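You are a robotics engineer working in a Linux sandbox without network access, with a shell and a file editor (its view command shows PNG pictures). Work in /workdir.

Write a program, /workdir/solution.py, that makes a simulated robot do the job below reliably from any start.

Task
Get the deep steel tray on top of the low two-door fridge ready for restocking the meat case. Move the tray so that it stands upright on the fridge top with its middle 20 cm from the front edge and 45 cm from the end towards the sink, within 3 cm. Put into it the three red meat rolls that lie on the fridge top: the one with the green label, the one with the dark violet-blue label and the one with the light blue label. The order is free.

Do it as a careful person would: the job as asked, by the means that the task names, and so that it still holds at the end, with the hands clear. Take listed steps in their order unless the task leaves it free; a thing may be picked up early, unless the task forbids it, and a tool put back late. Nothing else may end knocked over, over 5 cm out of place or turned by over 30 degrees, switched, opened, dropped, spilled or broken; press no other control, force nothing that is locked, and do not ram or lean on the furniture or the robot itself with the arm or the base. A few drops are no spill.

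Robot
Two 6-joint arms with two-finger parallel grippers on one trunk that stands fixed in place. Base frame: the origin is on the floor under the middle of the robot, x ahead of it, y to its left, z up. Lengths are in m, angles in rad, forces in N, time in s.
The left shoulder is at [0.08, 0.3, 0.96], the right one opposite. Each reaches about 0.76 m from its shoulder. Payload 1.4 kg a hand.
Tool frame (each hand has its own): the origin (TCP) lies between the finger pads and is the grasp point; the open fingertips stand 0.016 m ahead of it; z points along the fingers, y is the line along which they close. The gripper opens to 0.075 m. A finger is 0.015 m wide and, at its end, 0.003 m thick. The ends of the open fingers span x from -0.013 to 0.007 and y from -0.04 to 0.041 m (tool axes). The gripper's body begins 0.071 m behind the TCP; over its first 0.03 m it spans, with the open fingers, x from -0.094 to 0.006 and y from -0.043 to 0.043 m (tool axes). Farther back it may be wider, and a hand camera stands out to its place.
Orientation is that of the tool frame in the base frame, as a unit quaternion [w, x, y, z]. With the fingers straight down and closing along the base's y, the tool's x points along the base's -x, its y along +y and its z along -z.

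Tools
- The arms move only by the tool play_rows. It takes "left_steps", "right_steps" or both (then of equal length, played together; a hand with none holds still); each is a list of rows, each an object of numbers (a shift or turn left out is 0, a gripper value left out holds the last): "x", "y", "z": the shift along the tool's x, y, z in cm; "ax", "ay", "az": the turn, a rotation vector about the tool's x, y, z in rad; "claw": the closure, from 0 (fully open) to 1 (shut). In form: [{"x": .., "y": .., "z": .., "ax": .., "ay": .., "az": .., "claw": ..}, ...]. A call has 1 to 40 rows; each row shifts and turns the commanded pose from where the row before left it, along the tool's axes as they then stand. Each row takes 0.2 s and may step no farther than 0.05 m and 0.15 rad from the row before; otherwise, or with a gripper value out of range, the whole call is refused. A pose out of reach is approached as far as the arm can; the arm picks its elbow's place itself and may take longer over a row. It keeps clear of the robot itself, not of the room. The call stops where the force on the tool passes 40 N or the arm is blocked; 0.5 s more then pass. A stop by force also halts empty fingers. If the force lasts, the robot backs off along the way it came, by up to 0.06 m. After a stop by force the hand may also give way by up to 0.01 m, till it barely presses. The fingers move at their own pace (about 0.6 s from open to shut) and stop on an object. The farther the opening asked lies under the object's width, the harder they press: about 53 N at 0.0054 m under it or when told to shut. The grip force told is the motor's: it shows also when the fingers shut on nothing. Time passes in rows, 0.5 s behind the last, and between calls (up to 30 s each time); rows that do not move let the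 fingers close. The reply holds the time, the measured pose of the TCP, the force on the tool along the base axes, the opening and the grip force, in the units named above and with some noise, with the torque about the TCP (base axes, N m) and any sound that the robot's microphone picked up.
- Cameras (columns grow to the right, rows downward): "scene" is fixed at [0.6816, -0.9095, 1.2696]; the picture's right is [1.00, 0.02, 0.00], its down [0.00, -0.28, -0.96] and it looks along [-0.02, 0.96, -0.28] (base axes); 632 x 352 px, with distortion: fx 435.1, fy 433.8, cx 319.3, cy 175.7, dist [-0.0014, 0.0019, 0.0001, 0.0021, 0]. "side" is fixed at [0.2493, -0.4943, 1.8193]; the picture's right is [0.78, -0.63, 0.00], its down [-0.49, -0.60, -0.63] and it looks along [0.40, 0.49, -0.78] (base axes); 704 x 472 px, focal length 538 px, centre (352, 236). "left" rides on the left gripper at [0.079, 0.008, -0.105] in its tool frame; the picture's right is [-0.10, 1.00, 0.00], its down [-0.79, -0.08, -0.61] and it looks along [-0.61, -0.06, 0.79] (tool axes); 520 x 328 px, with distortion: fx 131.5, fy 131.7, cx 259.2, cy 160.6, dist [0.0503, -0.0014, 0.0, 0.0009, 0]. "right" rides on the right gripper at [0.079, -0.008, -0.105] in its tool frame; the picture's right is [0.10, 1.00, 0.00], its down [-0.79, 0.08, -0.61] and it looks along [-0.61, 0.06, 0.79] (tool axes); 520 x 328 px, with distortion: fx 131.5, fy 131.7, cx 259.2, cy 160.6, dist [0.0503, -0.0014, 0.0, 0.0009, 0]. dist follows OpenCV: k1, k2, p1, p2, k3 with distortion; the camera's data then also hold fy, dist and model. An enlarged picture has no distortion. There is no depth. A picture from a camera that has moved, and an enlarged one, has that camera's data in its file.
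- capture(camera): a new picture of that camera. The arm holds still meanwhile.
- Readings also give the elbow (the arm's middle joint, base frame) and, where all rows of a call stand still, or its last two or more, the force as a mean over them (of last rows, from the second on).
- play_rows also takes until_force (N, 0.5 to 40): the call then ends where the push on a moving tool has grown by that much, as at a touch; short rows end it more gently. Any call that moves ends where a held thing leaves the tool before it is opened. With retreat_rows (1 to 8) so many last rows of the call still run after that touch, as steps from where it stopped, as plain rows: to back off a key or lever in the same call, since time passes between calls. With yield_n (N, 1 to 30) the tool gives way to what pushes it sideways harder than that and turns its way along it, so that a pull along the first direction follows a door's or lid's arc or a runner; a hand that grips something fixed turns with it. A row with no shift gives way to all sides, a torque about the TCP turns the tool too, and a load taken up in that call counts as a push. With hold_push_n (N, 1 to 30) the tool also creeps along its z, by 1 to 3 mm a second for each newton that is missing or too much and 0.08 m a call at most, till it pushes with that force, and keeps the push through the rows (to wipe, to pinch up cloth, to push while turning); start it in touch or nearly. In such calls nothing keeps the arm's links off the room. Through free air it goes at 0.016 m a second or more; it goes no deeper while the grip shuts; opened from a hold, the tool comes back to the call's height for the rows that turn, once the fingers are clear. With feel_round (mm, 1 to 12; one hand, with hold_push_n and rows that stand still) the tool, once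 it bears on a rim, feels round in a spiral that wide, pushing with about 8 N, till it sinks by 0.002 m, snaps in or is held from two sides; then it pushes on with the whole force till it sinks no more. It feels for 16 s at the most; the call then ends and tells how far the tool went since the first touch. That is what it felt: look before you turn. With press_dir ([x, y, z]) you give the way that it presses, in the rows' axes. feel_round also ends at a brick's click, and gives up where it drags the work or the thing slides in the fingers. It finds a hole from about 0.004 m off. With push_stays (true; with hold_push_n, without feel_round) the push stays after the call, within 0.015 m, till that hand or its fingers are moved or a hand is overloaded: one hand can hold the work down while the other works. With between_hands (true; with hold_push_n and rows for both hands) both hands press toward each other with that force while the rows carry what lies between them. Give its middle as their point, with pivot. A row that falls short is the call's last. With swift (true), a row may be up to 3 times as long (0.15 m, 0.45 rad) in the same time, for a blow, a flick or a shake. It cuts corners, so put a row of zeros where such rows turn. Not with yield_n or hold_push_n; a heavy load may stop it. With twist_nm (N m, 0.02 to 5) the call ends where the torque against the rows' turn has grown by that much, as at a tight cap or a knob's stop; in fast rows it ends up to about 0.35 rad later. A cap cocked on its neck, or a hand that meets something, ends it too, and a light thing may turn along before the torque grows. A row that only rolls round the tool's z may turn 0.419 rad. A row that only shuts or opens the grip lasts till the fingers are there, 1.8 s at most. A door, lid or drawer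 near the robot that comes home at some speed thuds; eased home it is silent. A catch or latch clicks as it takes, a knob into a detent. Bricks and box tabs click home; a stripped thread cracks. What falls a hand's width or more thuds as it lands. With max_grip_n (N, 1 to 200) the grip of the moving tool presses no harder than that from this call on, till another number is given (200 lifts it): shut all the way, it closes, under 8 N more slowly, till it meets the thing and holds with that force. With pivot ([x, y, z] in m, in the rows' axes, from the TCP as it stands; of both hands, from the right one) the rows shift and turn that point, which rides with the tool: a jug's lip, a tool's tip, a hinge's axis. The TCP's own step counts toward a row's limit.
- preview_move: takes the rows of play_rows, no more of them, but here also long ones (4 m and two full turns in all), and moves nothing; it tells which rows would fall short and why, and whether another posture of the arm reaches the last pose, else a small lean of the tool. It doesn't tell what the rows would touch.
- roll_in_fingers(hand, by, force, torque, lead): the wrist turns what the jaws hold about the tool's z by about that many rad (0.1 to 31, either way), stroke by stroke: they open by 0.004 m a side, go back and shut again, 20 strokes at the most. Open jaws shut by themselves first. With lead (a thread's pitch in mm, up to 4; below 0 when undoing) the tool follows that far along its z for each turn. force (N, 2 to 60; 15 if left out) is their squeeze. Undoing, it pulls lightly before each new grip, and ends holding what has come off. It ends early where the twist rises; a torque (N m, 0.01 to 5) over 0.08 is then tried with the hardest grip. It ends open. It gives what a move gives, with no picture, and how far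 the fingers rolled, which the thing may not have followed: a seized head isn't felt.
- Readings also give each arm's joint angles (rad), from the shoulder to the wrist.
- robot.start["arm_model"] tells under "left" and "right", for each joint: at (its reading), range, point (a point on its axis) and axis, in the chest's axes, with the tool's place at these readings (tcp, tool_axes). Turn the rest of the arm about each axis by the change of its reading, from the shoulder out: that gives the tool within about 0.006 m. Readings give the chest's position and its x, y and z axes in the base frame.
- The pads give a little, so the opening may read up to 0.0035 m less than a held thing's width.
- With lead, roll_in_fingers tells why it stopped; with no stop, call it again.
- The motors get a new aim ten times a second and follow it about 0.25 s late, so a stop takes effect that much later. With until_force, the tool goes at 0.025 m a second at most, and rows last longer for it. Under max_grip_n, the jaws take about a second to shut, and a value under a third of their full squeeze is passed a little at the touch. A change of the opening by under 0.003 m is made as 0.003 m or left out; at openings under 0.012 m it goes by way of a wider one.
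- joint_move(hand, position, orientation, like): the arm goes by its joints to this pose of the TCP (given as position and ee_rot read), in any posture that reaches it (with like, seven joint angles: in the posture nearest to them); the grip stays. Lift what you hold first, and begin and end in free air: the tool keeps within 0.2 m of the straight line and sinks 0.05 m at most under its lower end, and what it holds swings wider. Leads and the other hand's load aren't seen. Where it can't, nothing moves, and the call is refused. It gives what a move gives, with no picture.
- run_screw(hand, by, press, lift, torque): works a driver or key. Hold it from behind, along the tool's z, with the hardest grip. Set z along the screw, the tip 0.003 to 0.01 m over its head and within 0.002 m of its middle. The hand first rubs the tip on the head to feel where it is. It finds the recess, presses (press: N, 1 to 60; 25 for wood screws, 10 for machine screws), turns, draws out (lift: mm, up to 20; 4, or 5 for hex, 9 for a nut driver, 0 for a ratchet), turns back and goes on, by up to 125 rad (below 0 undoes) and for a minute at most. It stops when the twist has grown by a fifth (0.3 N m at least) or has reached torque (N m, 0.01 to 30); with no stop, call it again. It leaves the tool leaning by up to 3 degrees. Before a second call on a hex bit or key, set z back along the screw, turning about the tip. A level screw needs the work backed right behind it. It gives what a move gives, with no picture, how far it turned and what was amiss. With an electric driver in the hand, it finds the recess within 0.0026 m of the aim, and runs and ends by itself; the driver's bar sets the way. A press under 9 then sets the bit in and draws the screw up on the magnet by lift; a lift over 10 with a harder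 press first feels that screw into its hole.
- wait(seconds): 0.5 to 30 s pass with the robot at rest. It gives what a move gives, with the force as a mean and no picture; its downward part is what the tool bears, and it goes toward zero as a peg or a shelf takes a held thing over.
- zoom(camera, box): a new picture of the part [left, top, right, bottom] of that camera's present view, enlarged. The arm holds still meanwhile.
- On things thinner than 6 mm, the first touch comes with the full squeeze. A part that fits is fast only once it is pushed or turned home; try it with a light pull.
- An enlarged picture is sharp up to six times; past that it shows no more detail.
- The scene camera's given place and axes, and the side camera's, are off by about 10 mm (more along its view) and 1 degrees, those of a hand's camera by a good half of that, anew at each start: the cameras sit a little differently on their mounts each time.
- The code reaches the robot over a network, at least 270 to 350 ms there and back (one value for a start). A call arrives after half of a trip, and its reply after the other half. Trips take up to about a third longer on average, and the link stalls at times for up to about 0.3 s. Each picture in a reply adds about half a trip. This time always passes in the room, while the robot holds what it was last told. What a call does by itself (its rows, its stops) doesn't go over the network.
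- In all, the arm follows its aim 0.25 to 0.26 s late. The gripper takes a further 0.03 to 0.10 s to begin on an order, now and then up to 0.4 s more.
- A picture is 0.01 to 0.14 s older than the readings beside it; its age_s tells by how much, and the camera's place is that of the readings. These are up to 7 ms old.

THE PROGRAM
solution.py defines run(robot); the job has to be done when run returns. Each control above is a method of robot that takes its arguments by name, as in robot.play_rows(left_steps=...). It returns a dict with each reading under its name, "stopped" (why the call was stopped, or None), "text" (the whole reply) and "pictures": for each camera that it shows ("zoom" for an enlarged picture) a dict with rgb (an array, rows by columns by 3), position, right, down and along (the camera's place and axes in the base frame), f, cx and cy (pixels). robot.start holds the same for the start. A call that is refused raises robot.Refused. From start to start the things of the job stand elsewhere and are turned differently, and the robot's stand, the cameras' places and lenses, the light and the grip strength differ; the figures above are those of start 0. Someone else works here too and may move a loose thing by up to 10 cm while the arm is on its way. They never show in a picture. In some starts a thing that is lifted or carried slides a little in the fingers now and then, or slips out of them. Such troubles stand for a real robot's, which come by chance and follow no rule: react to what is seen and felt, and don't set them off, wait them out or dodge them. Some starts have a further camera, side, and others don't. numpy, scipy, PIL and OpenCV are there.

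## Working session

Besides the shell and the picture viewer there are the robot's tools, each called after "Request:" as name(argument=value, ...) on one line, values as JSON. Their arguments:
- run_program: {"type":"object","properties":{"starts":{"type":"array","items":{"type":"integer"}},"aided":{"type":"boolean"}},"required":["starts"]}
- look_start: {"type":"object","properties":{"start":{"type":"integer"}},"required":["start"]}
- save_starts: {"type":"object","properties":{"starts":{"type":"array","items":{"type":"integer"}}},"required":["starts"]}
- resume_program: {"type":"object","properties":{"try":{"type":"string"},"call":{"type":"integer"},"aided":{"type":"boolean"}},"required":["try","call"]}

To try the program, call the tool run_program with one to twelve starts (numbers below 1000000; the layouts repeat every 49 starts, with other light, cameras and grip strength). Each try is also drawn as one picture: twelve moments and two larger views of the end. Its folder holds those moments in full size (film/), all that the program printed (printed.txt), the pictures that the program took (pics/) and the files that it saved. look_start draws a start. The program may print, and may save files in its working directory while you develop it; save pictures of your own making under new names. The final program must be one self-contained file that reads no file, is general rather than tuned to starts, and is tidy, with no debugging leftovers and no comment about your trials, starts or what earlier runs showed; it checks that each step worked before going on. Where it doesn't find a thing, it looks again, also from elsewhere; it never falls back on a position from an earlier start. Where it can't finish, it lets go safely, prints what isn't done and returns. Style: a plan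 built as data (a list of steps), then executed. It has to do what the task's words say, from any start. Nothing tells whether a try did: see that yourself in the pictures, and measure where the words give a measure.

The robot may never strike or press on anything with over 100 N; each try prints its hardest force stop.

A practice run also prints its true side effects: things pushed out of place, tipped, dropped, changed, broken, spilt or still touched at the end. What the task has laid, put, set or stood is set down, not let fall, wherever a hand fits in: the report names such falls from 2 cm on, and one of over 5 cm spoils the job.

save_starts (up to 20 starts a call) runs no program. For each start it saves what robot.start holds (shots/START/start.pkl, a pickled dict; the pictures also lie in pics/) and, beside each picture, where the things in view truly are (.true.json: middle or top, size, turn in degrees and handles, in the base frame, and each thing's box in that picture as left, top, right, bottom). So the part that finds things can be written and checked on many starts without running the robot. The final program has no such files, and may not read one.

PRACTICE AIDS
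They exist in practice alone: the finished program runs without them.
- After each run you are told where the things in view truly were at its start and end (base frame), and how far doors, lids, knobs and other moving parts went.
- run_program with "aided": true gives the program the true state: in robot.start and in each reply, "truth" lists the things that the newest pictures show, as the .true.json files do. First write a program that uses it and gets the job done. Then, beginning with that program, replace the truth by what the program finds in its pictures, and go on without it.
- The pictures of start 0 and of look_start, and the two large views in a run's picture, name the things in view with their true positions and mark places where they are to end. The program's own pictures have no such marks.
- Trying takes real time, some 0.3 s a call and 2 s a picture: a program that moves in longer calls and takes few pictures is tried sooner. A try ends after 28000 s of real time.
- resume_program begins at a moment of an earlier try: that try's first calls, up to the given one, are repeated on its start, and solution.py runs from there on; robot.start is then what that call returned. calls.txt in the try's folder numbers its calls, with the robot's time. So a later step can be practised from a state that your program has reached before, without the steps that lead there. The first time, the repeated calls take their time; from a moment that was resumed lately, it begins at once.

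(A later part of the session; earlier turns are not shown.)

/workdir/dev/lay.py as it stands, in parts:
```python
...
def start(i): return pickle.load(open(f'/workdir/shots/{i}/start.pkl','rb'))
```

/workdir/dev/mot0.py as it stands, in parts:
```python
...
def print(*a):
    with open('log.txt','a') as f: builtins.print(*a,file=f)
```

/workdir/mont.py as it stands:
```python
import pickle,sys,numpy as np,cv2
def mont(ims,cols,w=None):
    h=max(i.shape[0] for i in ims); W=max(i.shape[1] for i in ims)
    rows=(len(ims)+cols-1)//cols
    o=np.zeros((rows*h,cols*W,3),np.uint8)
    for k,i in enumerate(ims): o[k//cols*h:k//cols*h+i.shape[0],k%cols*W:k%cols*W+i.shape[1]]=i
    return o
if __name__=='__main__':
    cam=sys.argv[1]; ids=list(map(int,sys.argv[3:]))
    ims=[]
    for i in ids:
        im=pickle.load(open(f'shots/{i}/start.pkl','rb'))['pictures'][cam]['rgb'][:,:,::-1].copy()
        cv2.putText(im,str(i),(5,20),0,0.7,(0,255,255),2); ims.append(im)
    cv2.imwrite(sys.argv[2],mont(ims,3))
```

View /tmp/m.png

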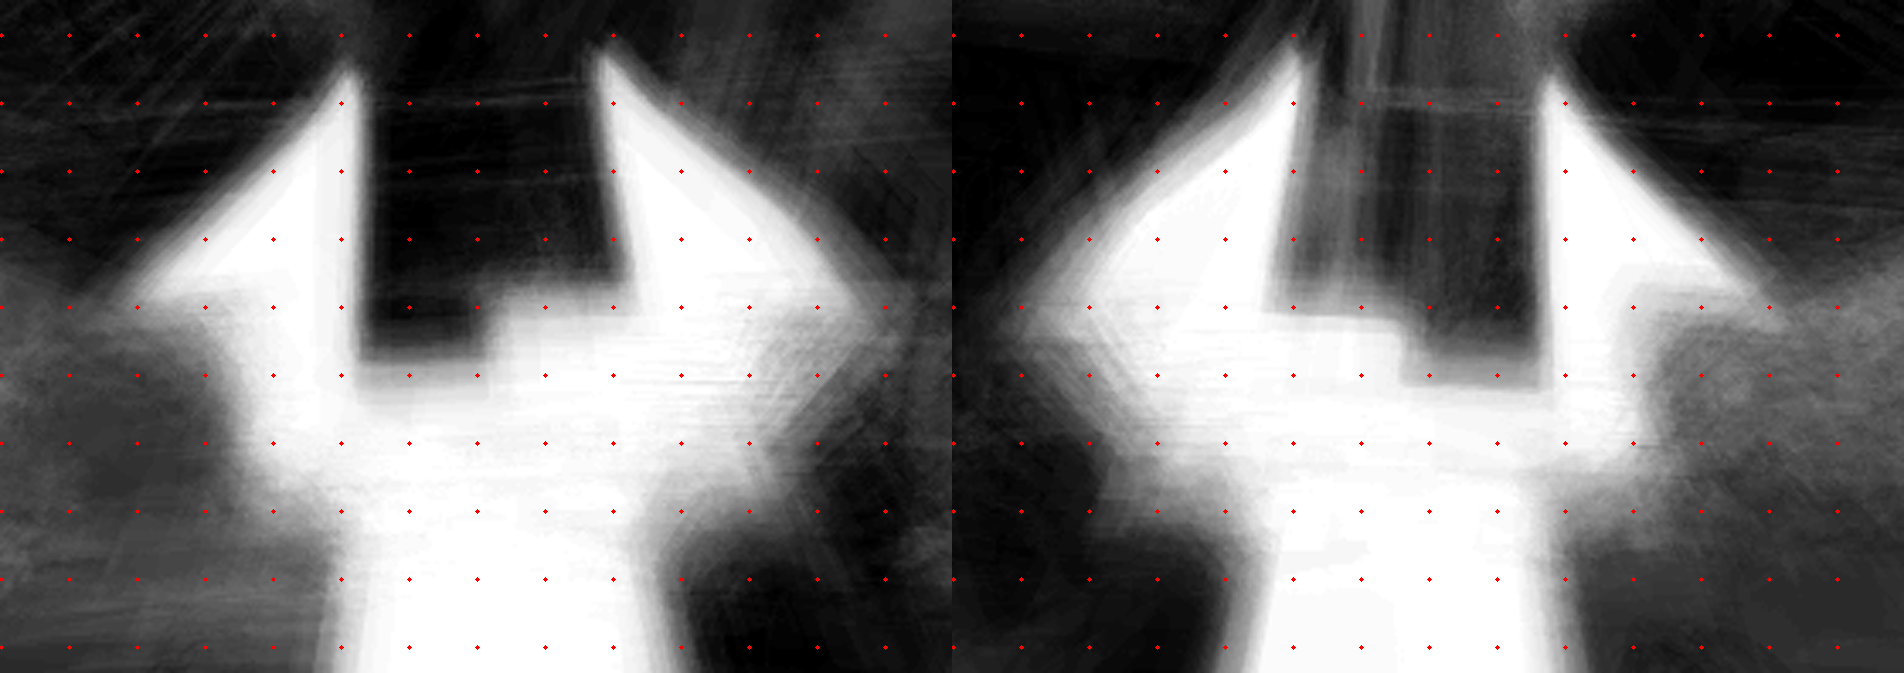

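```bash
cd /workdir; ls; ls dev; wc -l dev/*; cat dev/kin.py; cat dev/mot0.py
```

```text
dev
mont.py
pics
runs
shots
solution.py
start0
summ.py
e1.py
e2.py
e3.py
e4.py
kin.py
lay.py
m.py
mot0.py
vis.py
vtest0.py
   39 dev/e1.py
   21 dev/e2.py
   40 dev/e3.py
   22 dev/e4.py
   88 dev/kin.py
   15 dev/lay.py
    7 dev/m.py
   60 dev/mot0.py
  170 dev/vis.py
   40 dev/vtest0.py
  502 total
import numpy as np
from scipy.spatial.transform import Rotation

UP = np.array([0.0, 0.0, 1.0])


def unit(v):
    return v / np.linalg.norm(v, axis=-1, keepdims=True)


def wrap(a, period=2 * np.pi):
    return (a + period / 2) % period - period / 2


def heading(a):
    a = np.asarray(a, float)
    return np.stack([np.cos(a), np.sin(a), np.zeros_like(a)], -1)


def turn(axis, angle):
    v = np.asarray(axis, float) * np.asarray(angle, float)[..., None]
    return Rotation.from_rotvec(v.reshape(-1, 3)).as_matrix().reshape(v.shape + (3,))


def dot(a, b):
    return (a * b).sum(-1)


def apply(R, v):
    return (R @ np.asarray(v, float)[..., None])[..., 0]


class Kinematics:
    """Closed-form kinematics of one arm. Angles: yaw, three pitches, wrist swing, wrist roll."""

    def __init__(self, model, chest):
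        used = [i for i, (lo, hi) in enumerate(model["range"]) if hi > lo]
        point = np.array(model["point"])[used] + chest
        axis = np.array(model["axis"])[used]
        tcp, R = np.array(model["tcp"]) + chest, np.array(model["tool_axes"]).T
        along = np.linalg.lstsq(np.stack([axis[4], -axis[5]], 1), point[5] - point[4], rcond=None)[0]
        wrist = point[4] + along[0] * axis[4]
        self.base = np.array([point[0][0], point[0][1], point[1][2]])
        self.lead = np.linalg.norm(point[1] - self.base)
        self.links = np.linalg.norm([point[2] - point[1], point[3] - point[2], wrist - point[3]], axis=1)
        self.tool = R.T @ (tcp - wrist)
        self.low, self.high = np.full(6, -9.0), np.full(6, 9.0)
        now = self.inverse(tcp, R)[0]
        side = heading(now[0] + np.pi / 2)
        sign = np.sign(dot(axis, np.array([UP, side, side, side, np.cross(point[3] - wrist, side) * -1, R[:, 2]])))
        ends = now[:, None] + sign[:, None] * (np.array(model["range"])[used] - np.array(model["at"])[used, None])
        self.low, self.high = ends.min(1), ends.max(1)
        self.low[2] = max(self.low[2], 0.0)

    def inverse(self, p, R):
        """Joint angles for tool poses, the spare reach (m) and the spare joint travel (rad)."""
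        w = p - apply(R, self.tool) - self.base
        yaw = np.arctan2(w[..., 1], w[..., 0])
        out, side, z = heading(yaw), heading(yaw + np.pi / 2), R[..., 2]
        swing = np.arcsin(np.clip(dot(z, side), -1, 1))
        pitch = np.arctan2(dot(z, out), z[..., 2]) % (2 * np.pi)
        normal = np.cos(pitch)[..., None] * out - np.sin(pitch)[..., None] * UP
        roll = np.arctan2(-dot(R[..., 1], normal), dot(R[..., 0], normal))
        a, b, c = self.links
        r = dot(w, out) - self.lead - c * np.sin(pitch)
        h = w[..., 2] - c * np.cos(pitch)
        d = np.hypot(r, h)
        elbow = np.arccos(np.clip((d * d - a * a - b * b) / (2 * a * b), -1, 1))
        shoulder = np.arctan2(r, h) - np.arctan2(b * np.sin(elbow), a + b * np.cos(elbow))
        q = np.stack([yaw, shoulder, elbow, pitch - shoulder - elbow, swing, roll], -1)
        travel = np.minimum(q - self.low, self.high - q)
        travel[..., 2] = self.high[2] - elbow
        return q, a + b - d, travel.min(-1)

    def forward(self, q):
        """Tool position, tool axes and the places of elbow, wrist hinge and wrist centre."""
        out, side = heading(q[..., 0]), heading(q[..., 0] + np.pi / 2)
        at, joints = self.base + self.lead * out, []
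        for k, length in enumerate(self.links):
            pitch = q[..., 1:k + 2].sum(-1)[..., None]
            link = np.sin(pitch) * out + np.cos(pitch) * UP
            at = at + length * link
            joints.append(at)
        normal = np.cross(side, link)
        z = np.cos(q[..., 4:5]) * link + np.sin(q[..., 4:5]) * side
        x = np.cos(q[..., 5:6]) * normal + np.sin(q[..., 5:6]) * np.cross(z, normal)
        R = np.stack([x, np.cross(z, x), z], -1)
        return at + apply(R, self.tool), R, np.stack(joints, -2)
def hold_axes(yaw, pitch, bank):
    u, n = heading(yaw), heading(np.asarray(yaw) + np.pi / 2)
    pitch, bank = np.asarray(pitch, float)[..., None], np.asarray(bank, float)[..., None]
    down = np.sin(bank) * n - np.cos(bank) * UP
    z = np.cos(pitch) * down + np.sin(pitch) * u
    x = np.sin(pitch) * down - np.cos(pitch) * u
    return np.stack([x, np.cross(z, x), z], -1)

class Arm:
    def __init__(s, robot, h):
        s.robot, s.h, s.r = robot, h, robot.start
        s.K = Kinematics(robot.start['arm_model'][h], np.array(robot.start['chest position'])) if 'arm_model' in robot.start else None
    def pose(s):
        w,x,y,z = s.r[s.h+'_ee_rot']
        return np.array(s.r[s.h+'_position']), Rotation.from_quat([x,y,z,w]).as_matrix()
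    def play(s, rows, **k):
        for i in range(0,len(rows),40):
            s.r = s.robot.play_rows(**{s.h+'_steps': rows[i:i+40]}, **k)
            for l in s.r['text'].split('\n'):
                if not l.startswith(('left_','right_','chest','clock')) and 'joints allow' not in l: print('   !',l)
            if s.r['stopped']: print('   stopped',s.r['stopped']); break
        return s.r
    def follow(s, poses, step=0.03, rot=0.12, **k):
        p,R = s.pose(); rows=[]
        for P,Q in poses:
            rv = Rotation.from_matrix(R.T@Q).as_rotvec()
            n = int(max(1,np.ceil(max(np.linalg.norm(P-p)/step, np.linalg.norm(rv)/rot))))
            d=(P-p)/n
            for i in range(n):
                t=R.T@d*100
                rows.append(dict(zip(('x','y','z','ax','ay','az'),map(float,[*t,*(rv/n)]))))
                R=R@Rotation.from_rotvec(rv/n).as_matrix()
            p=P
        return s.play(rows,**k)
    def swing(s,P,Q,**k):
        q0=s.K.inverse(*s.pose())[0]; q1,sp,tr=s.K.inverse(P,Q)
        if sp<0 or tr<0: print('   infeasible',sp,tr,q1)
        n=int(np.abs(q1-q0).max()/0.07)+1
        ps,Rs,_=s.K.forward(q0+(q1-q0)*np.linspace(0,1,n+1)[1:,None])
        return s.follow(list(zip(ps,Rs)),step=0.045,rot=0.14,**k)
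    def line(s,P,Q=None,**k):
        return s.follow([(np.array(P,float),s.pose()[1] if Q is None else Q)],**k)
    def claw(s,c,**k): return s.play([{'claw':c}],**k)
    def say(s,tag,P=None,Q=None):
        p,R=s.pose(); r=s.r; h=s.h
        e='' if P is None else f' err {np.round((p-P)*1000,1)} {np.degrees(Rotation.from_matrix(R@Q.T).as_rotvec()).round(1)}'
        print(f"{tag} t={r['clock']} p={p}{e} F={r[h+'_contact_force']} w={r[h+'_grip_width']} g={r[h+'_grip_force']}")
def truth(robot,show=True):
    r=robot.capture(camera='side'); T={}
    for t in r['truth']:
        n=t['name']
        k='tray' if 'pan' in n else 'green' if 'lean' in n else 'violet' if 'sirloin' in n else 'blue' if 'round' in n else 'top' if 'top' in n else None
        if k: T[k]=t
    if show: print('     ',' '.join(f"{k}:{t['centre']},{t['yaw']},{t['tilt']}" for k,t in T.items() if k in SHOW))
    return T
D=np.radians
SHOW=("blue",)
import builtins
def print(*a):
    with open('log.txt','a') as f: builtins.print(*a,file=f)
```

```bash
cd /workdir; cat dev/vis.py; cat dev/vtest0.py; cat dev/lay.py; cat dev/m.py; cat dev/e4.py
```

```text
import cv2
from scipy.ndimage import map_coordinates

TOP_HEIGHT, TOP_HALF = 0.87, np.array([0.35, 0.45])
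TRAY_HALF, TRAY_HEIGHT, FLANGE, TRAY_CORNER = np.array([0.1325, 0.1625]), 0.10, 0.014, 0.03
ROLL_RADIUS, ROLL_HALF = 0.031, 0.045
DIRECTIONS = 24
RANDOM = np.random.default_rng(0)


def place(points, pose):
    """Points of a thing in the base frame, for poses (x, y, yaw) on the fridge top."""
    pose = np.asarray(pose)[..., None, :]
    c, s = np.cos(pose[..., 2]), np.sin(pose[..., 2])
    x, y, z = np.moveaxis(points, -1, 0)
    return np.stack([pose[..., 0] + c * x - s * y, pose[..., 1] + s * x + c * y, TOP_HEIGHT + z + 0 * c], -1)


def local(points, pose):
    """Base-frame points in the frame of a thing at (x, y, yaw) on the fridge top."""
    return (np.asarray(points) - [pose[0], pose[1], TOP_HEIGHT]) @ turn(UP, pose[2])


def outline(half, corner, height, spacing, contrast):
    """Edge samples round a rounded rectangle, as rows of point, tangent and contrast (+1: brighter inside)."""
    rows = []
    for k in range(4):
        out, along = heading(k * np.pi / 2), heading((k + 1) * np.pi / 2)
        depth, length = half[k % 2], half[1 - k % 2] - corner
        count = max(2, round(2 * length / spacing))
        for s in (np.arange(count) + 0.5) / count * 2 * length - length:
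            rows.append([*(depth * out + s * along + height * UP), *along, contrast])
        if corner:
            bend = (depth - corner) * out + length * along + corner * unit(out + along)
            rows.append([*(bend + height * UP), *unit(along - out), contrast])
    return np.array(rows)


class Picture:
    """One picture with its lens, its edges sorted by direction and its colour maps."""

    def __init__(self, data):
        self.rgb = np.asarray(data["rgb"])
        self.size = np.array(self.rgb.shape[1::-1])
        self.focal = np.array([data["f"], data.get("fy", data["f"])])
        self.centre = np.array([data["cx"], data["cy"]])
        self.dist = np.zeros(5) if data.get("dist") is None else np.array(data["dist"], float)
        self.clear = np.ones(self.rgb.shape[:2], np.uint8)
        self.tables = None

    def pixels(self, seen):
        """Pixels of points in the camera's frame; those behind it land outside the picture."""
        depth = np.maximum(seen[..., 2], 1e-3)
        x, y = seen[..., 0] / depth, seen[..., 1] / depth
        r2 = np.minimum(x * x + y * y, 9.0)
        k1, k2, p1, p2, _ = self.dist
        gain = 1 + r2 * (k1 + k2 * r2) + 2 * (p1 * y + p2 * x)
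        return np.stack([x * gain + p2 * r2, y * gain + p1 * r2], -1) * self.focal + self.centre

    def rays(self, pixels):
        """Unit rays in the camera's frame."""
        rays = np.concatenate([(pixels - self.centre) / self.focal, np.ones_like(pixels[..., :1])], -1)
        for _ in range(12):
            rays[..., :2] += 0.7 * (pixels - self.pixels(rays)) / self.focal
        return unit(rays)

    def index(self, pixels):
        """Rows, columns, and whether the pixels are in the picture and not covered by the robot."""
        inside = (pixels[..., 0] > 1) & (pixels[..., 1] > 1) & (pixels[..., 0] < self.size[0] - 2) & (pixels[..., 1] < self.size[1] - 2)
        at = (np.where(inside[..., None], pixels, 0) + 0.5).astype(np.int32)
        return at[..., 1], at[..., 0], inside & (self.clear[at[..., 1], at[..., 0]] > 0)

    def edges(self):
        """Edge points, and for each direction and pixel the distance to and the number of the nearest one."""
        if self.tables is None:
            grey = cv2.GaussianBlur(self.rgb.astype(np.float32).mean(2), (0, 0), 1.0)
            gx, gy = cv2.Sobel(grey, cv2.CV_32F, 1, 0) / 8, cv2.Sobel(grey, cv2.CV_32F, 0, 1) / 8
            strength = np.hypot(gx, gy)
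            floor = max(0.8, 2.5 * np.percentile(strength[(grey > 90) & (grey < 240)], 35))
            thin = cv2.Canny(np.int16(gx * 50), np.int16(gy * 50), floor * 50, floor * 100, L2gradient=True)
            row, col = np.nonzero(thin)
            way = unit(np.stack([gx[row, col], gy[row, col]], 1))
            a, b, c = (map_coordinates(strength, [row + k * way[:, 1], col + k * way[:, 0]], order=1, mode="nearest") for k in (-1, 0, 1))
            points = np.stack([col, row], 1) + way * np.clip((a - c) / np.minimum(2 * (a - 2 * b + c), -1e-3), -0.7, 0.7)[:, None]
            angle = np.arctan2(way[:, 1], way[:, 0])
            distance = np.full((DIRECTIONS, *grey.shape), 99.0, np.float32)
            nearest = np.zeros(distance.shape, np.int32)
            for k in range(DIRECTIONS):
                chosen = np.flatnonzero(np.abs(wrap(angle - k * 2 * np.pi / DIRECTIONS)) < 0.3)
                if len(chosen):
                    free = np.ones(grey.shape, np.uint8)
                    free[row[chosen], col[chosen]] = 0
                    distance[k], label = cv2.distanceTransformWithLabels(free, cv2.DIST_L2, 5, labelType=cv2.DIST_LABEL_PIXEL)
                    nearest[k] = chosen[label - 1]
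            self.tables = points, distance, nearest
        return self.tables

    def match(self, start, end, contrast):
        """For model edges from start to end (pixels): distance to and number of the nearest like edge, and visibility."""
        _, distance, nearest = self.edges()
        row, col, visible = self.index(start)
        way = end - start
        k = np.round(np.arctan2(-way[..., 0], way[..., 1]) * DIRECTIONS / (2 * np.pi)).astype(np.int32)
        inner, outer = (k % DIRECTIONS, row, col), ((k + DIRECTIONS // 2) % DIRECTIONS, row, col)
        a, b = np.where(contrast >= 0, distance[inner], 99), np.where(contrast <= 0, distance[outer], 99)
        return np.minimum(a, b), np.where(a <= b, nearest[inner], nearest[outer]), visible


class View:
    """Pictures from one place of one camera, and the error of that place (shift, turn about a pivot)."""

    def __init__(self, data, spread, pivot=None, offset=0.0):
        self.axes = np.array([data["right"], data["down"], data["along"]], float)
        self.position = np.array(data["position"], float) + offset
        self.pivot = self.position if pivot is None else pivot
        self.spread = np.repeat(spread, 3)
        self.error = np.zeros(6)
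        self.pictures = [Picture(data)]

    def camera(self, error=None):
        """The camera's corrected position and axes (rows)."""
        error = self.error if error is None else error
        R = turn(error[..., 3:], 1.0)
        return self.pivot + error[..., :3] + apply(R, self.position - self.pivot), self.axes @ np.swapaxes(R, -1, -2)

    def seen(self, points, error=None):
        position, axes = self.camera(error)
        return (points - position[..., None, :]) @ np.swapaxes(axes, -1, -2)

    def project(self, picture, model, pose, error=None):
        """Both ends of each model edge sample in pixels."""
        return (picture.pixels(self.seen(place(model[:, :3] + d * model[:, 3:6], pose), error)) for d in (0.0, 0.005))

    def support(self, model, pose, error=None, slack=1.5):
        """How many samples of the model lie on edges, and how many are in sight, as a mean over the pictures."""
        found = total = 0
        for picture in self.pictures:
            distance, _, visible = picture.match(*self.project(picture, model, pose, error), model[:, 6])
            found = found + (visible / (1 + (distance / slack) ** 2)).sum(-1)
            total = total + visible.sum(-1)
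        return found / len(self.pictures), total / len(self.pictures)


def adjust(views, models, poses, spreads, slacks=(4, 3, 2, 2, 1.5, 1, 1, 1), anchors=None):
    """Fit the things' poses and the views' errors to the edges together. Returns the poses."""
    count = len(models)
    state = np.concatenate([np.ravel(poses)] + [view.error for view in views])
    anchor = np.concatenate([np.ravel(poses if anchors is None else anchors), np.zeros(6 * len(views))])
    firmness = np.concatenate([np.ravel(spreads)] + [view.spread for view in views]) ** -2.0
    nudges = np.vstack([np.zeros(9), np.eye(9) * 1e-5])
    for slack in slacks:
        normal, pull = np.diag(firmness), firmness * (anchor - state)
        for v, view in enumerate(views):
            for m, model in enumerate(models):
                which = np.r_[3 * m:3 * m + 3, 3 * count + 6 * v:3 * count + 6 * v + 6]
                trial = state[which] + nudges
                for picture in view.pictures:
                    start, end = view.project(picture, model, trial[:, :3], trial[:, 3:])
                    distance, number, visible = picture.match(start[0], end[0], model[:, 6])
                    use = visible & (distance < 3 * slack)
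                    across = unit((end[0] - start[0])[use] + 1e-9)[:, ::-1] * [1, -1]
                    miss = dot(picture.edges()[0][number[use]] - start[0, use], across)
                    slope = dot(start[1:, use] - start[0, use], across) / 1e-5
                    weight = 0.3 / (1 + (miss / slack) ** 2) ** 2
                    normal[np.ix_(which, which)] += (slope * weight) @ slope.T
                    pull[which] += slope @ (weight * miss)
        state = state + np.linalg.solve(normal, pull)
    for view, error in zip(views, state[3 * count:].reshape(-1, 6)):
        view.error = error
    return state[:3 * count].reshape(-1, 3)
import sys,glob,pickle,time; sys.path.insert(0,'/workdir/dev');sys.path.insert(0,'/workdir')
from kin import *
from lay import *
from mont import mont
exec(open('/workdir/dev/vis.py').read())
np.set_printoptions(precision=1,suppress=True,linewidth=150)
TOP=outline(TOP_HALF,0,0,0.025,0)
TRAY=np.vstack([outline(TRAY_HALF,TRAY_CORNER,TRAY_HEIGHT,0.02,0),outline(TRAY_HALF-FLANGE,TRAY_CORNER-FLANGE,TRAY_HEIGHT,0.02,-1)])
def draw(view,pic,models,poses,k=2):
    im=cv2.resize(pic.rgb[:,:,::-1],None,fx=k,fy=k,interpolation=cv2.INTER_CUBIC)
    for m,p in zip(models,poses):
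        a,b=view.project(pic,m,np.array(p));d,_,vis=pic.match(a,b,m[:,6])
        for u,dd,v in zip(a,d,vis):
            if v: cv2.circle(im,tuple(((u+0.5)*k*16-8).astype(int)),16,(0,255,0) if dd<1.5 else (0,0,255),-1,cv2.LINE_AA,4)
    return im
def calibrated(d):
    i=int(d.split('start')[1]);T=layout(i);o=pickle.load(open(d+'/data.pkl','rb'))
    top=[*T['top']['top'][:2],0];tray=[*T['tray']['centre'][:2],np.radians(T['tray']['yaw']+90)]
    V={}
    for c in ('left','right','scene','side'):
        hand=c in('left','right')
        v=View(o['pics'][c],(0.007,0.05) if hand else (0.01,0.015),np.array(o['r'][c+'_position']) if hand else None)
        if hand: v.pictures.append(Picture(o['pics'][c+'_zoom']))
        E=RANDOM.normal(size=(4000,6))*v.spread*0.8
        sc=v.support(TOP[::2],top,E,4)[0]+v.support(TRAY[::2],tray,E,4)[0]
        best=(-1,)
        for e in E[np.argsort(-sc)[:10]]:
            v.error=e;adjust([v],[TOP,TRAY],[top,tray],np.full((2,3),1e-5))
            s=v.support(TOP,top)[0]+v.support(TRAY,tray)[0]
            if s>best[0]: best=(s,v.error)
        v.error=best[1];V[c]=v
    return i,V,top,tray,T,o
if __name__=='__main__':
  ims=[];out=[]
  for d in sorted(glob.glob('/workdir/runs/009_*')):
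    i,V,top,tray,T,o=calibrated(d)
    print(i,*[f"{c[:2]} {v.error[:3]*1000}{np.degrees(v.error[3:])}" for c,v in V.items()])
    out.append((i,{c:v.error for c,v in V.items()}))
    if i in(1,43): ims+=[draw(V[c],V[c].pictures[-1],[TOP,TRAY],[top,tray],1.5) for c in('left','right','scene')]
  cv2.imwrite('/tmp/m.png',mont([ims[k] for k in (0,3,1,4,2,5)],2));pickle.dump(dict(out),open('/tmp/cal.pkl','wb'))
import pickle,json,glob,numpy as np
def layout(i):
    T={}
    for f in glob.glob(f'/workdir/shots/{i}/pics/*.true.json'):
        for t in json.load(open(f))['things']:
            n=t['name']
            k='tray' if 'pan' in n else 'green' if 'lean' in n else 'violet' if 'sirloin' in n else 'blue' if 'round' in n else 'top' if 'top' in n else 'ldoor' if 'left b' in n else 'rdoor' if 'right b' in n else None
            if k: T[k]=t
    if 'top' not in T:
        d=T.get('ldoor'); 
        if d: c=[d['pivot'][0]+0.35,d['pivot'][1]-0.447,0.87]
        else: d=T['rdoor']; c=[d['pivot'][0]+0.35,d['pivot'][1]+0.447,0.87]
        T['top']=dict(top=c)
    return T
def start(i): return pickle.load(open(f'/workdir/shots/{i}/start.pkl','rb'))
import sys,cv2,numpy as np
sys.path.insert(0,'/workdir')
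from mont import mont
cols=int(sys.argv[2]); sc=float(sys.argv[3])
ims=[cv2.imread(f) for f in sys.argv[4:]]
ims=[cv2.resize(i,None,fx=sc,fy=sc,interpolation=cv2.INTER_AREA if sc<1 else cv2.INTER_CUBIC) if sc!=1 else i for i in ims]
cv2.imwrite(sys.argv[1],mont(ims,cols))
def proj(p,X):
    d=np.asarray(X)-p['position']; z=d@p['along']
    xy=np.stack([d@p['right']/z,d@p['down']/z],-1); r2=(xy**2).sum(-1,keepdims=True)
    k=p.get('dist',[0,0]);xy=xy*(1+k[0]*r2+k[1]*r2*r2)
    return xy*[p['f'],p.get('fy',p['f'])]+[p['cx'],p['cy']]
def run(robot):
    import pickle
    A={h:Arm(robot,h) for h in ('left','right')}
    for h,sg in (('left',1),('right',-1)):
        a=A[h];a.line([*a.pose()[0][:2],1.02])
        P,Q,_=a.K.forward(np.array([-0.7*sg,-0.1,0.9,1.65,0.6*sg,1.8*sg]));a.swing(P,Q);a.say(h,P,Q)
    out={'r':a.r,'pics':{}}
    T=truth(robot)
    for c in robot.start['pictures']:
        p=robot.capture(camera=c)['pictures'][c];out['pics'][c]=p
        if c in A:
            H,W=p['rgb'].shape[:2]
            for name,X in (('tray',[np.array(T['tray']['centre'])+[x,y,0.05] for x in(-.2,.2) for y in(-.22,.22)]),('rolls',[[x,y,.9] for x in(.28,.93) for y in(-.45,.1)])):
                if (name=='tray')!=(c=='left'): continue
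                u=proj(p,X);b=np.r_[u.min(0),u.max(0)].clip(0,[W,H,W,H]).astype(int).tolist()
                out['pics'][c+'_zoom']=robot.zoom(camera=c,box=b)['pictures']['zoom']
    pickle.dump(out,open('data.pkl','wb'))
```

```bash
cd /workdir; ls runs | tail -20; ls runs/009_start1 runs/009_start1/pics; python3 -c "
import pickle
o=pickle.load(open('runs/009_start1/data.pkl','rb'))
print(o['r']['text'])
for k,p in o['pics'].items(): print(k,{a:(b if a!='rgb' else b.shape) for a,b in p.items()})
s=pickle.load(open('shots/1/start.pkl','rb'));print(s.keys())
"; cat shots/1/pics/*side.true.json | head -c 3000; python3 dev/m.py /tmp/m.png 2 1.3 runs/009_start1/pics/*left*.png runs/009_start1/pics/*right*.png runs/009_start1/pics/*zoom*.png runs/009_start1/pics/*scene*.png
```

```text
004_start0
005_start0
006_start0
007_start11
007_start14
007_start35
008_start14
008_start35
009_start0
009_start1
009_start14
009_start2
009_start20
009_start39
009_start4
009_start43
009_start45
009_start52
009_start57
009_start6
runs/009_start1:
calls.txt
data.pkl
film
film.png
log.txt
pics
printed.txt
solution.py

runs/009_start1/pics:
000_left.json
000_left.png
000_right.json
000_right.png
000_scene.json
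000_scene.png
000_side.json
000_side.png
007_side.json
007_side.png
008_scene.json
008_scene.png
009_right.json
009_right.png
010_zoom.json
010_zoom.png
011_left.json
011_left.png
012_zoom.json
012_zoom.png
013_side.json
013_side.png
clock: 15.5
left_position: [0.3744, 0.2048, 1.2594]
left_ee_rot: [0.125, 0.823, 0.379, 0.403]
left_contact_force: [1.1, 0.1, -1.2]
left_moment: [-0.05, 0.06, 0.0]
left_grip_width: 0.075
left_grip_force: 0.1
left_joint angles: [0.698, -0.091, 0.0, 1.131, 1.424, 2.169, -1.799]
left_elbow: [0.057, 0.3029, 1.2229]
right_position: [0.3756, -0.2028, 1.2597]
right_ee_rot: [-0.132, 0.823, -0.379, 0.403]
right_contact_force: [0.7, 0.5, 2.2]
right_moment: [0.06, 0.06, 0.04]
right_grip_width: 0.075
right_grip_force: 0.0
right_joint angles: [0.698, -0.091, 0.0, 1.131, 1.412, 2.164, -1.799]
right_elbow: [0.0568, -0.302, 1.2231]
right joints allow a turn about the tool's z of: [0.698, -0.175]
chest position: [0.0, -0.0001, 0.96]
chest axes: [[1.0, 0.0, 0.0], [0.0, 1.0, 0.0], [0.0, 0.0, 1.0]]
scene {'position': array([0.6359, 1.4725, 1.5555]), 'right': array([-0.9997,  0.0225,  0.    ]), 'down': array([ 0.0092,  0.4075, -0.9132]), 'along': array([-0.0206, -0.913 , -0.4076]), 'f': 473.8, 'cx': 319.3, 'cy': 175.7, 'fy': 472.4, 'dist': array([-0.0014,  0.0019,  0.0001,  0.0021,  0.    ]), 'model': 'radial', 'age_s': 0.117, 'rgb': (352, 632, 3)}
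right {'position': array([ 0.3303, -0.2455,  1.3758]), 'right': array([-0.4782, -0.7462, -0.4632]), 'down': array([-0.8125,  0.5762, -0.0893]), 'along': array([ 0.3336,  0.3337, -0.8817]), 'f': 131.5, 'cx': 259.2, 'cy': 160.6, 'fy': 131.7, 'dist': array([ 0.0503, -0.0014,  0.    ,  0.0009,  0.    ]), 'model': 'radial', 'age_s': 0.043, 'rgb': (328, 520, 3)}
right_zoom {'position': array([ 0.3303, -0.2455,  1.3758]), 'right': array([-0.4782, -0.7462, -0.4633]), 'down': array([-0.8125,  0.5761, -0.0894]), 'along': array([ 0.3336,  0.3337, -0.8817]), 'f': 210.7, 'cx': 182.9, 'cy': 214.1, 'age_s': 0.024, 'rgb': (327, 520, 3)}
left {'position': array([0.3298, 0.2461, 1.3763]), 'right': array([ 0.4834, -0.7493,  0.4527]), 'down': array([-0.8104, -0.5786, -0.0924]), 'along': array([ 0.3311, -0.3223, -0.8869]), 'f': 131.5, 'cx': 259.2, 'cy': 160.6, 'fy': 131.7, 'dist': array([ 0.0503, -0.0014,  0.    ,  0.0009,  0.    ]), 'model': 'radial', 'age_s': 0.037, 'rgb': (328, 520, 3)}
left_zoom {'position': array([0.3298, 0.2461, 1.3763]), 'right': array([ 0.4833, -0.7492,  0.4528]), 'down': array([-0.8104, -0.5786, -0.0924]), 'along': array([ 0.3312, -0.3223, -0.8868]), 'f': 270.0, 'cx': 306.3, 'cy': 277.6, 'age_s': 0.041, 'rgb': (327, 520, 3)}
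side {'position': array([0.9142, 0.8964, 1.7823]), 'right': array([-0.9293,  0.3692,  0.    ]), 'down': array([ 0.2553,  0.6426, -0.7224]), 'along': array([-0.2667, -0.6713, -0.6915]), 'f': 614.9, 'cx': 352.0, 'cy': 236.0, 'age_s': 0.095, 'rgb': (472, 704, 3)}
dict_keys(['stopped', 'text', 'clock', 'left_position', 'left_ee_rot', 'left_contact_force', 'left_moment', 'left_grip_width', 'left_grip_force', 'left_joint angles', 'left_elbow', 'right_position', 'right_ee_rot', 'right_contact_force', 'right_moment', 'right_grip_width', 'right_grip_force', 'right_joint angles', 'right_elbow', 'chest position', 'chest axes', 'pictures', 'arm_model'])
{"time_s": 0.0, "things": [{"name": "steel pan", "centre": [0.65, 0.204, 0.92], "size": [0.325, 0.265, 0.1], "yaw": -90.0, "tilt": 0, "foot_top_z": [0.87, 0.97], "box": [263, 212, 456, 390]}, {"name": "bench fridge top", "top": [0.698, 0.13, 0.87], "size": [0.888, 0.684], "yaw": -90.0}, {"name": "one-pound lean beef roll", "centre": [0.483, -0.131, 0.901], "size": [0.166, 0.063, 0.062], "yaw": -87.0, "tilt": 0, "foot_top_z": [0.87, 0.931], "box": [346, 156, 392, 208]}, {"name": "one-pound ground sirloin roll", "centre": [0.373, -0.09, 0.901], "size": [0.166, 0.063, 0.062], "yaw": -90.0, "tilt": 0, "foot_top_z": [0.87, 0.931], "box": [397, 155, 443, 207]}, {"name": "one-pound ground round roll", "centre": [0.731, -0.217, 0.901], "size": [0.166, 0.063, 0.062], "yaw": -115.0, "tilt": 0, "foot_top_z": [0.87, 0.931], "box": [236, 158, 272, 212]}, {"name": "left bench fridge door", "centre": [0.37, 0.353, 0.546], "handles": [[0.298, 0.178, 0.67]], "moves": "turns", "axis": [0.0, 0.0, -1.0], "pivot": [0.348, 0.577, 0.545], "now": 0.0, "shut_open": [0.0, 105.0], "box": [572, 445, 603, 472]}, {"name": "right bench fridge door", "centre": [0.37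, -0.093, 0.546], "handles": [[0.298, 0.082, 0.67]], "moves": "turns", "axis": [0.0, 0.0, 1.0], "pivot": [0.348, -0.317, 0.545], "now": 0.0, "shut_open": [0.0, 105.0]}]}
```

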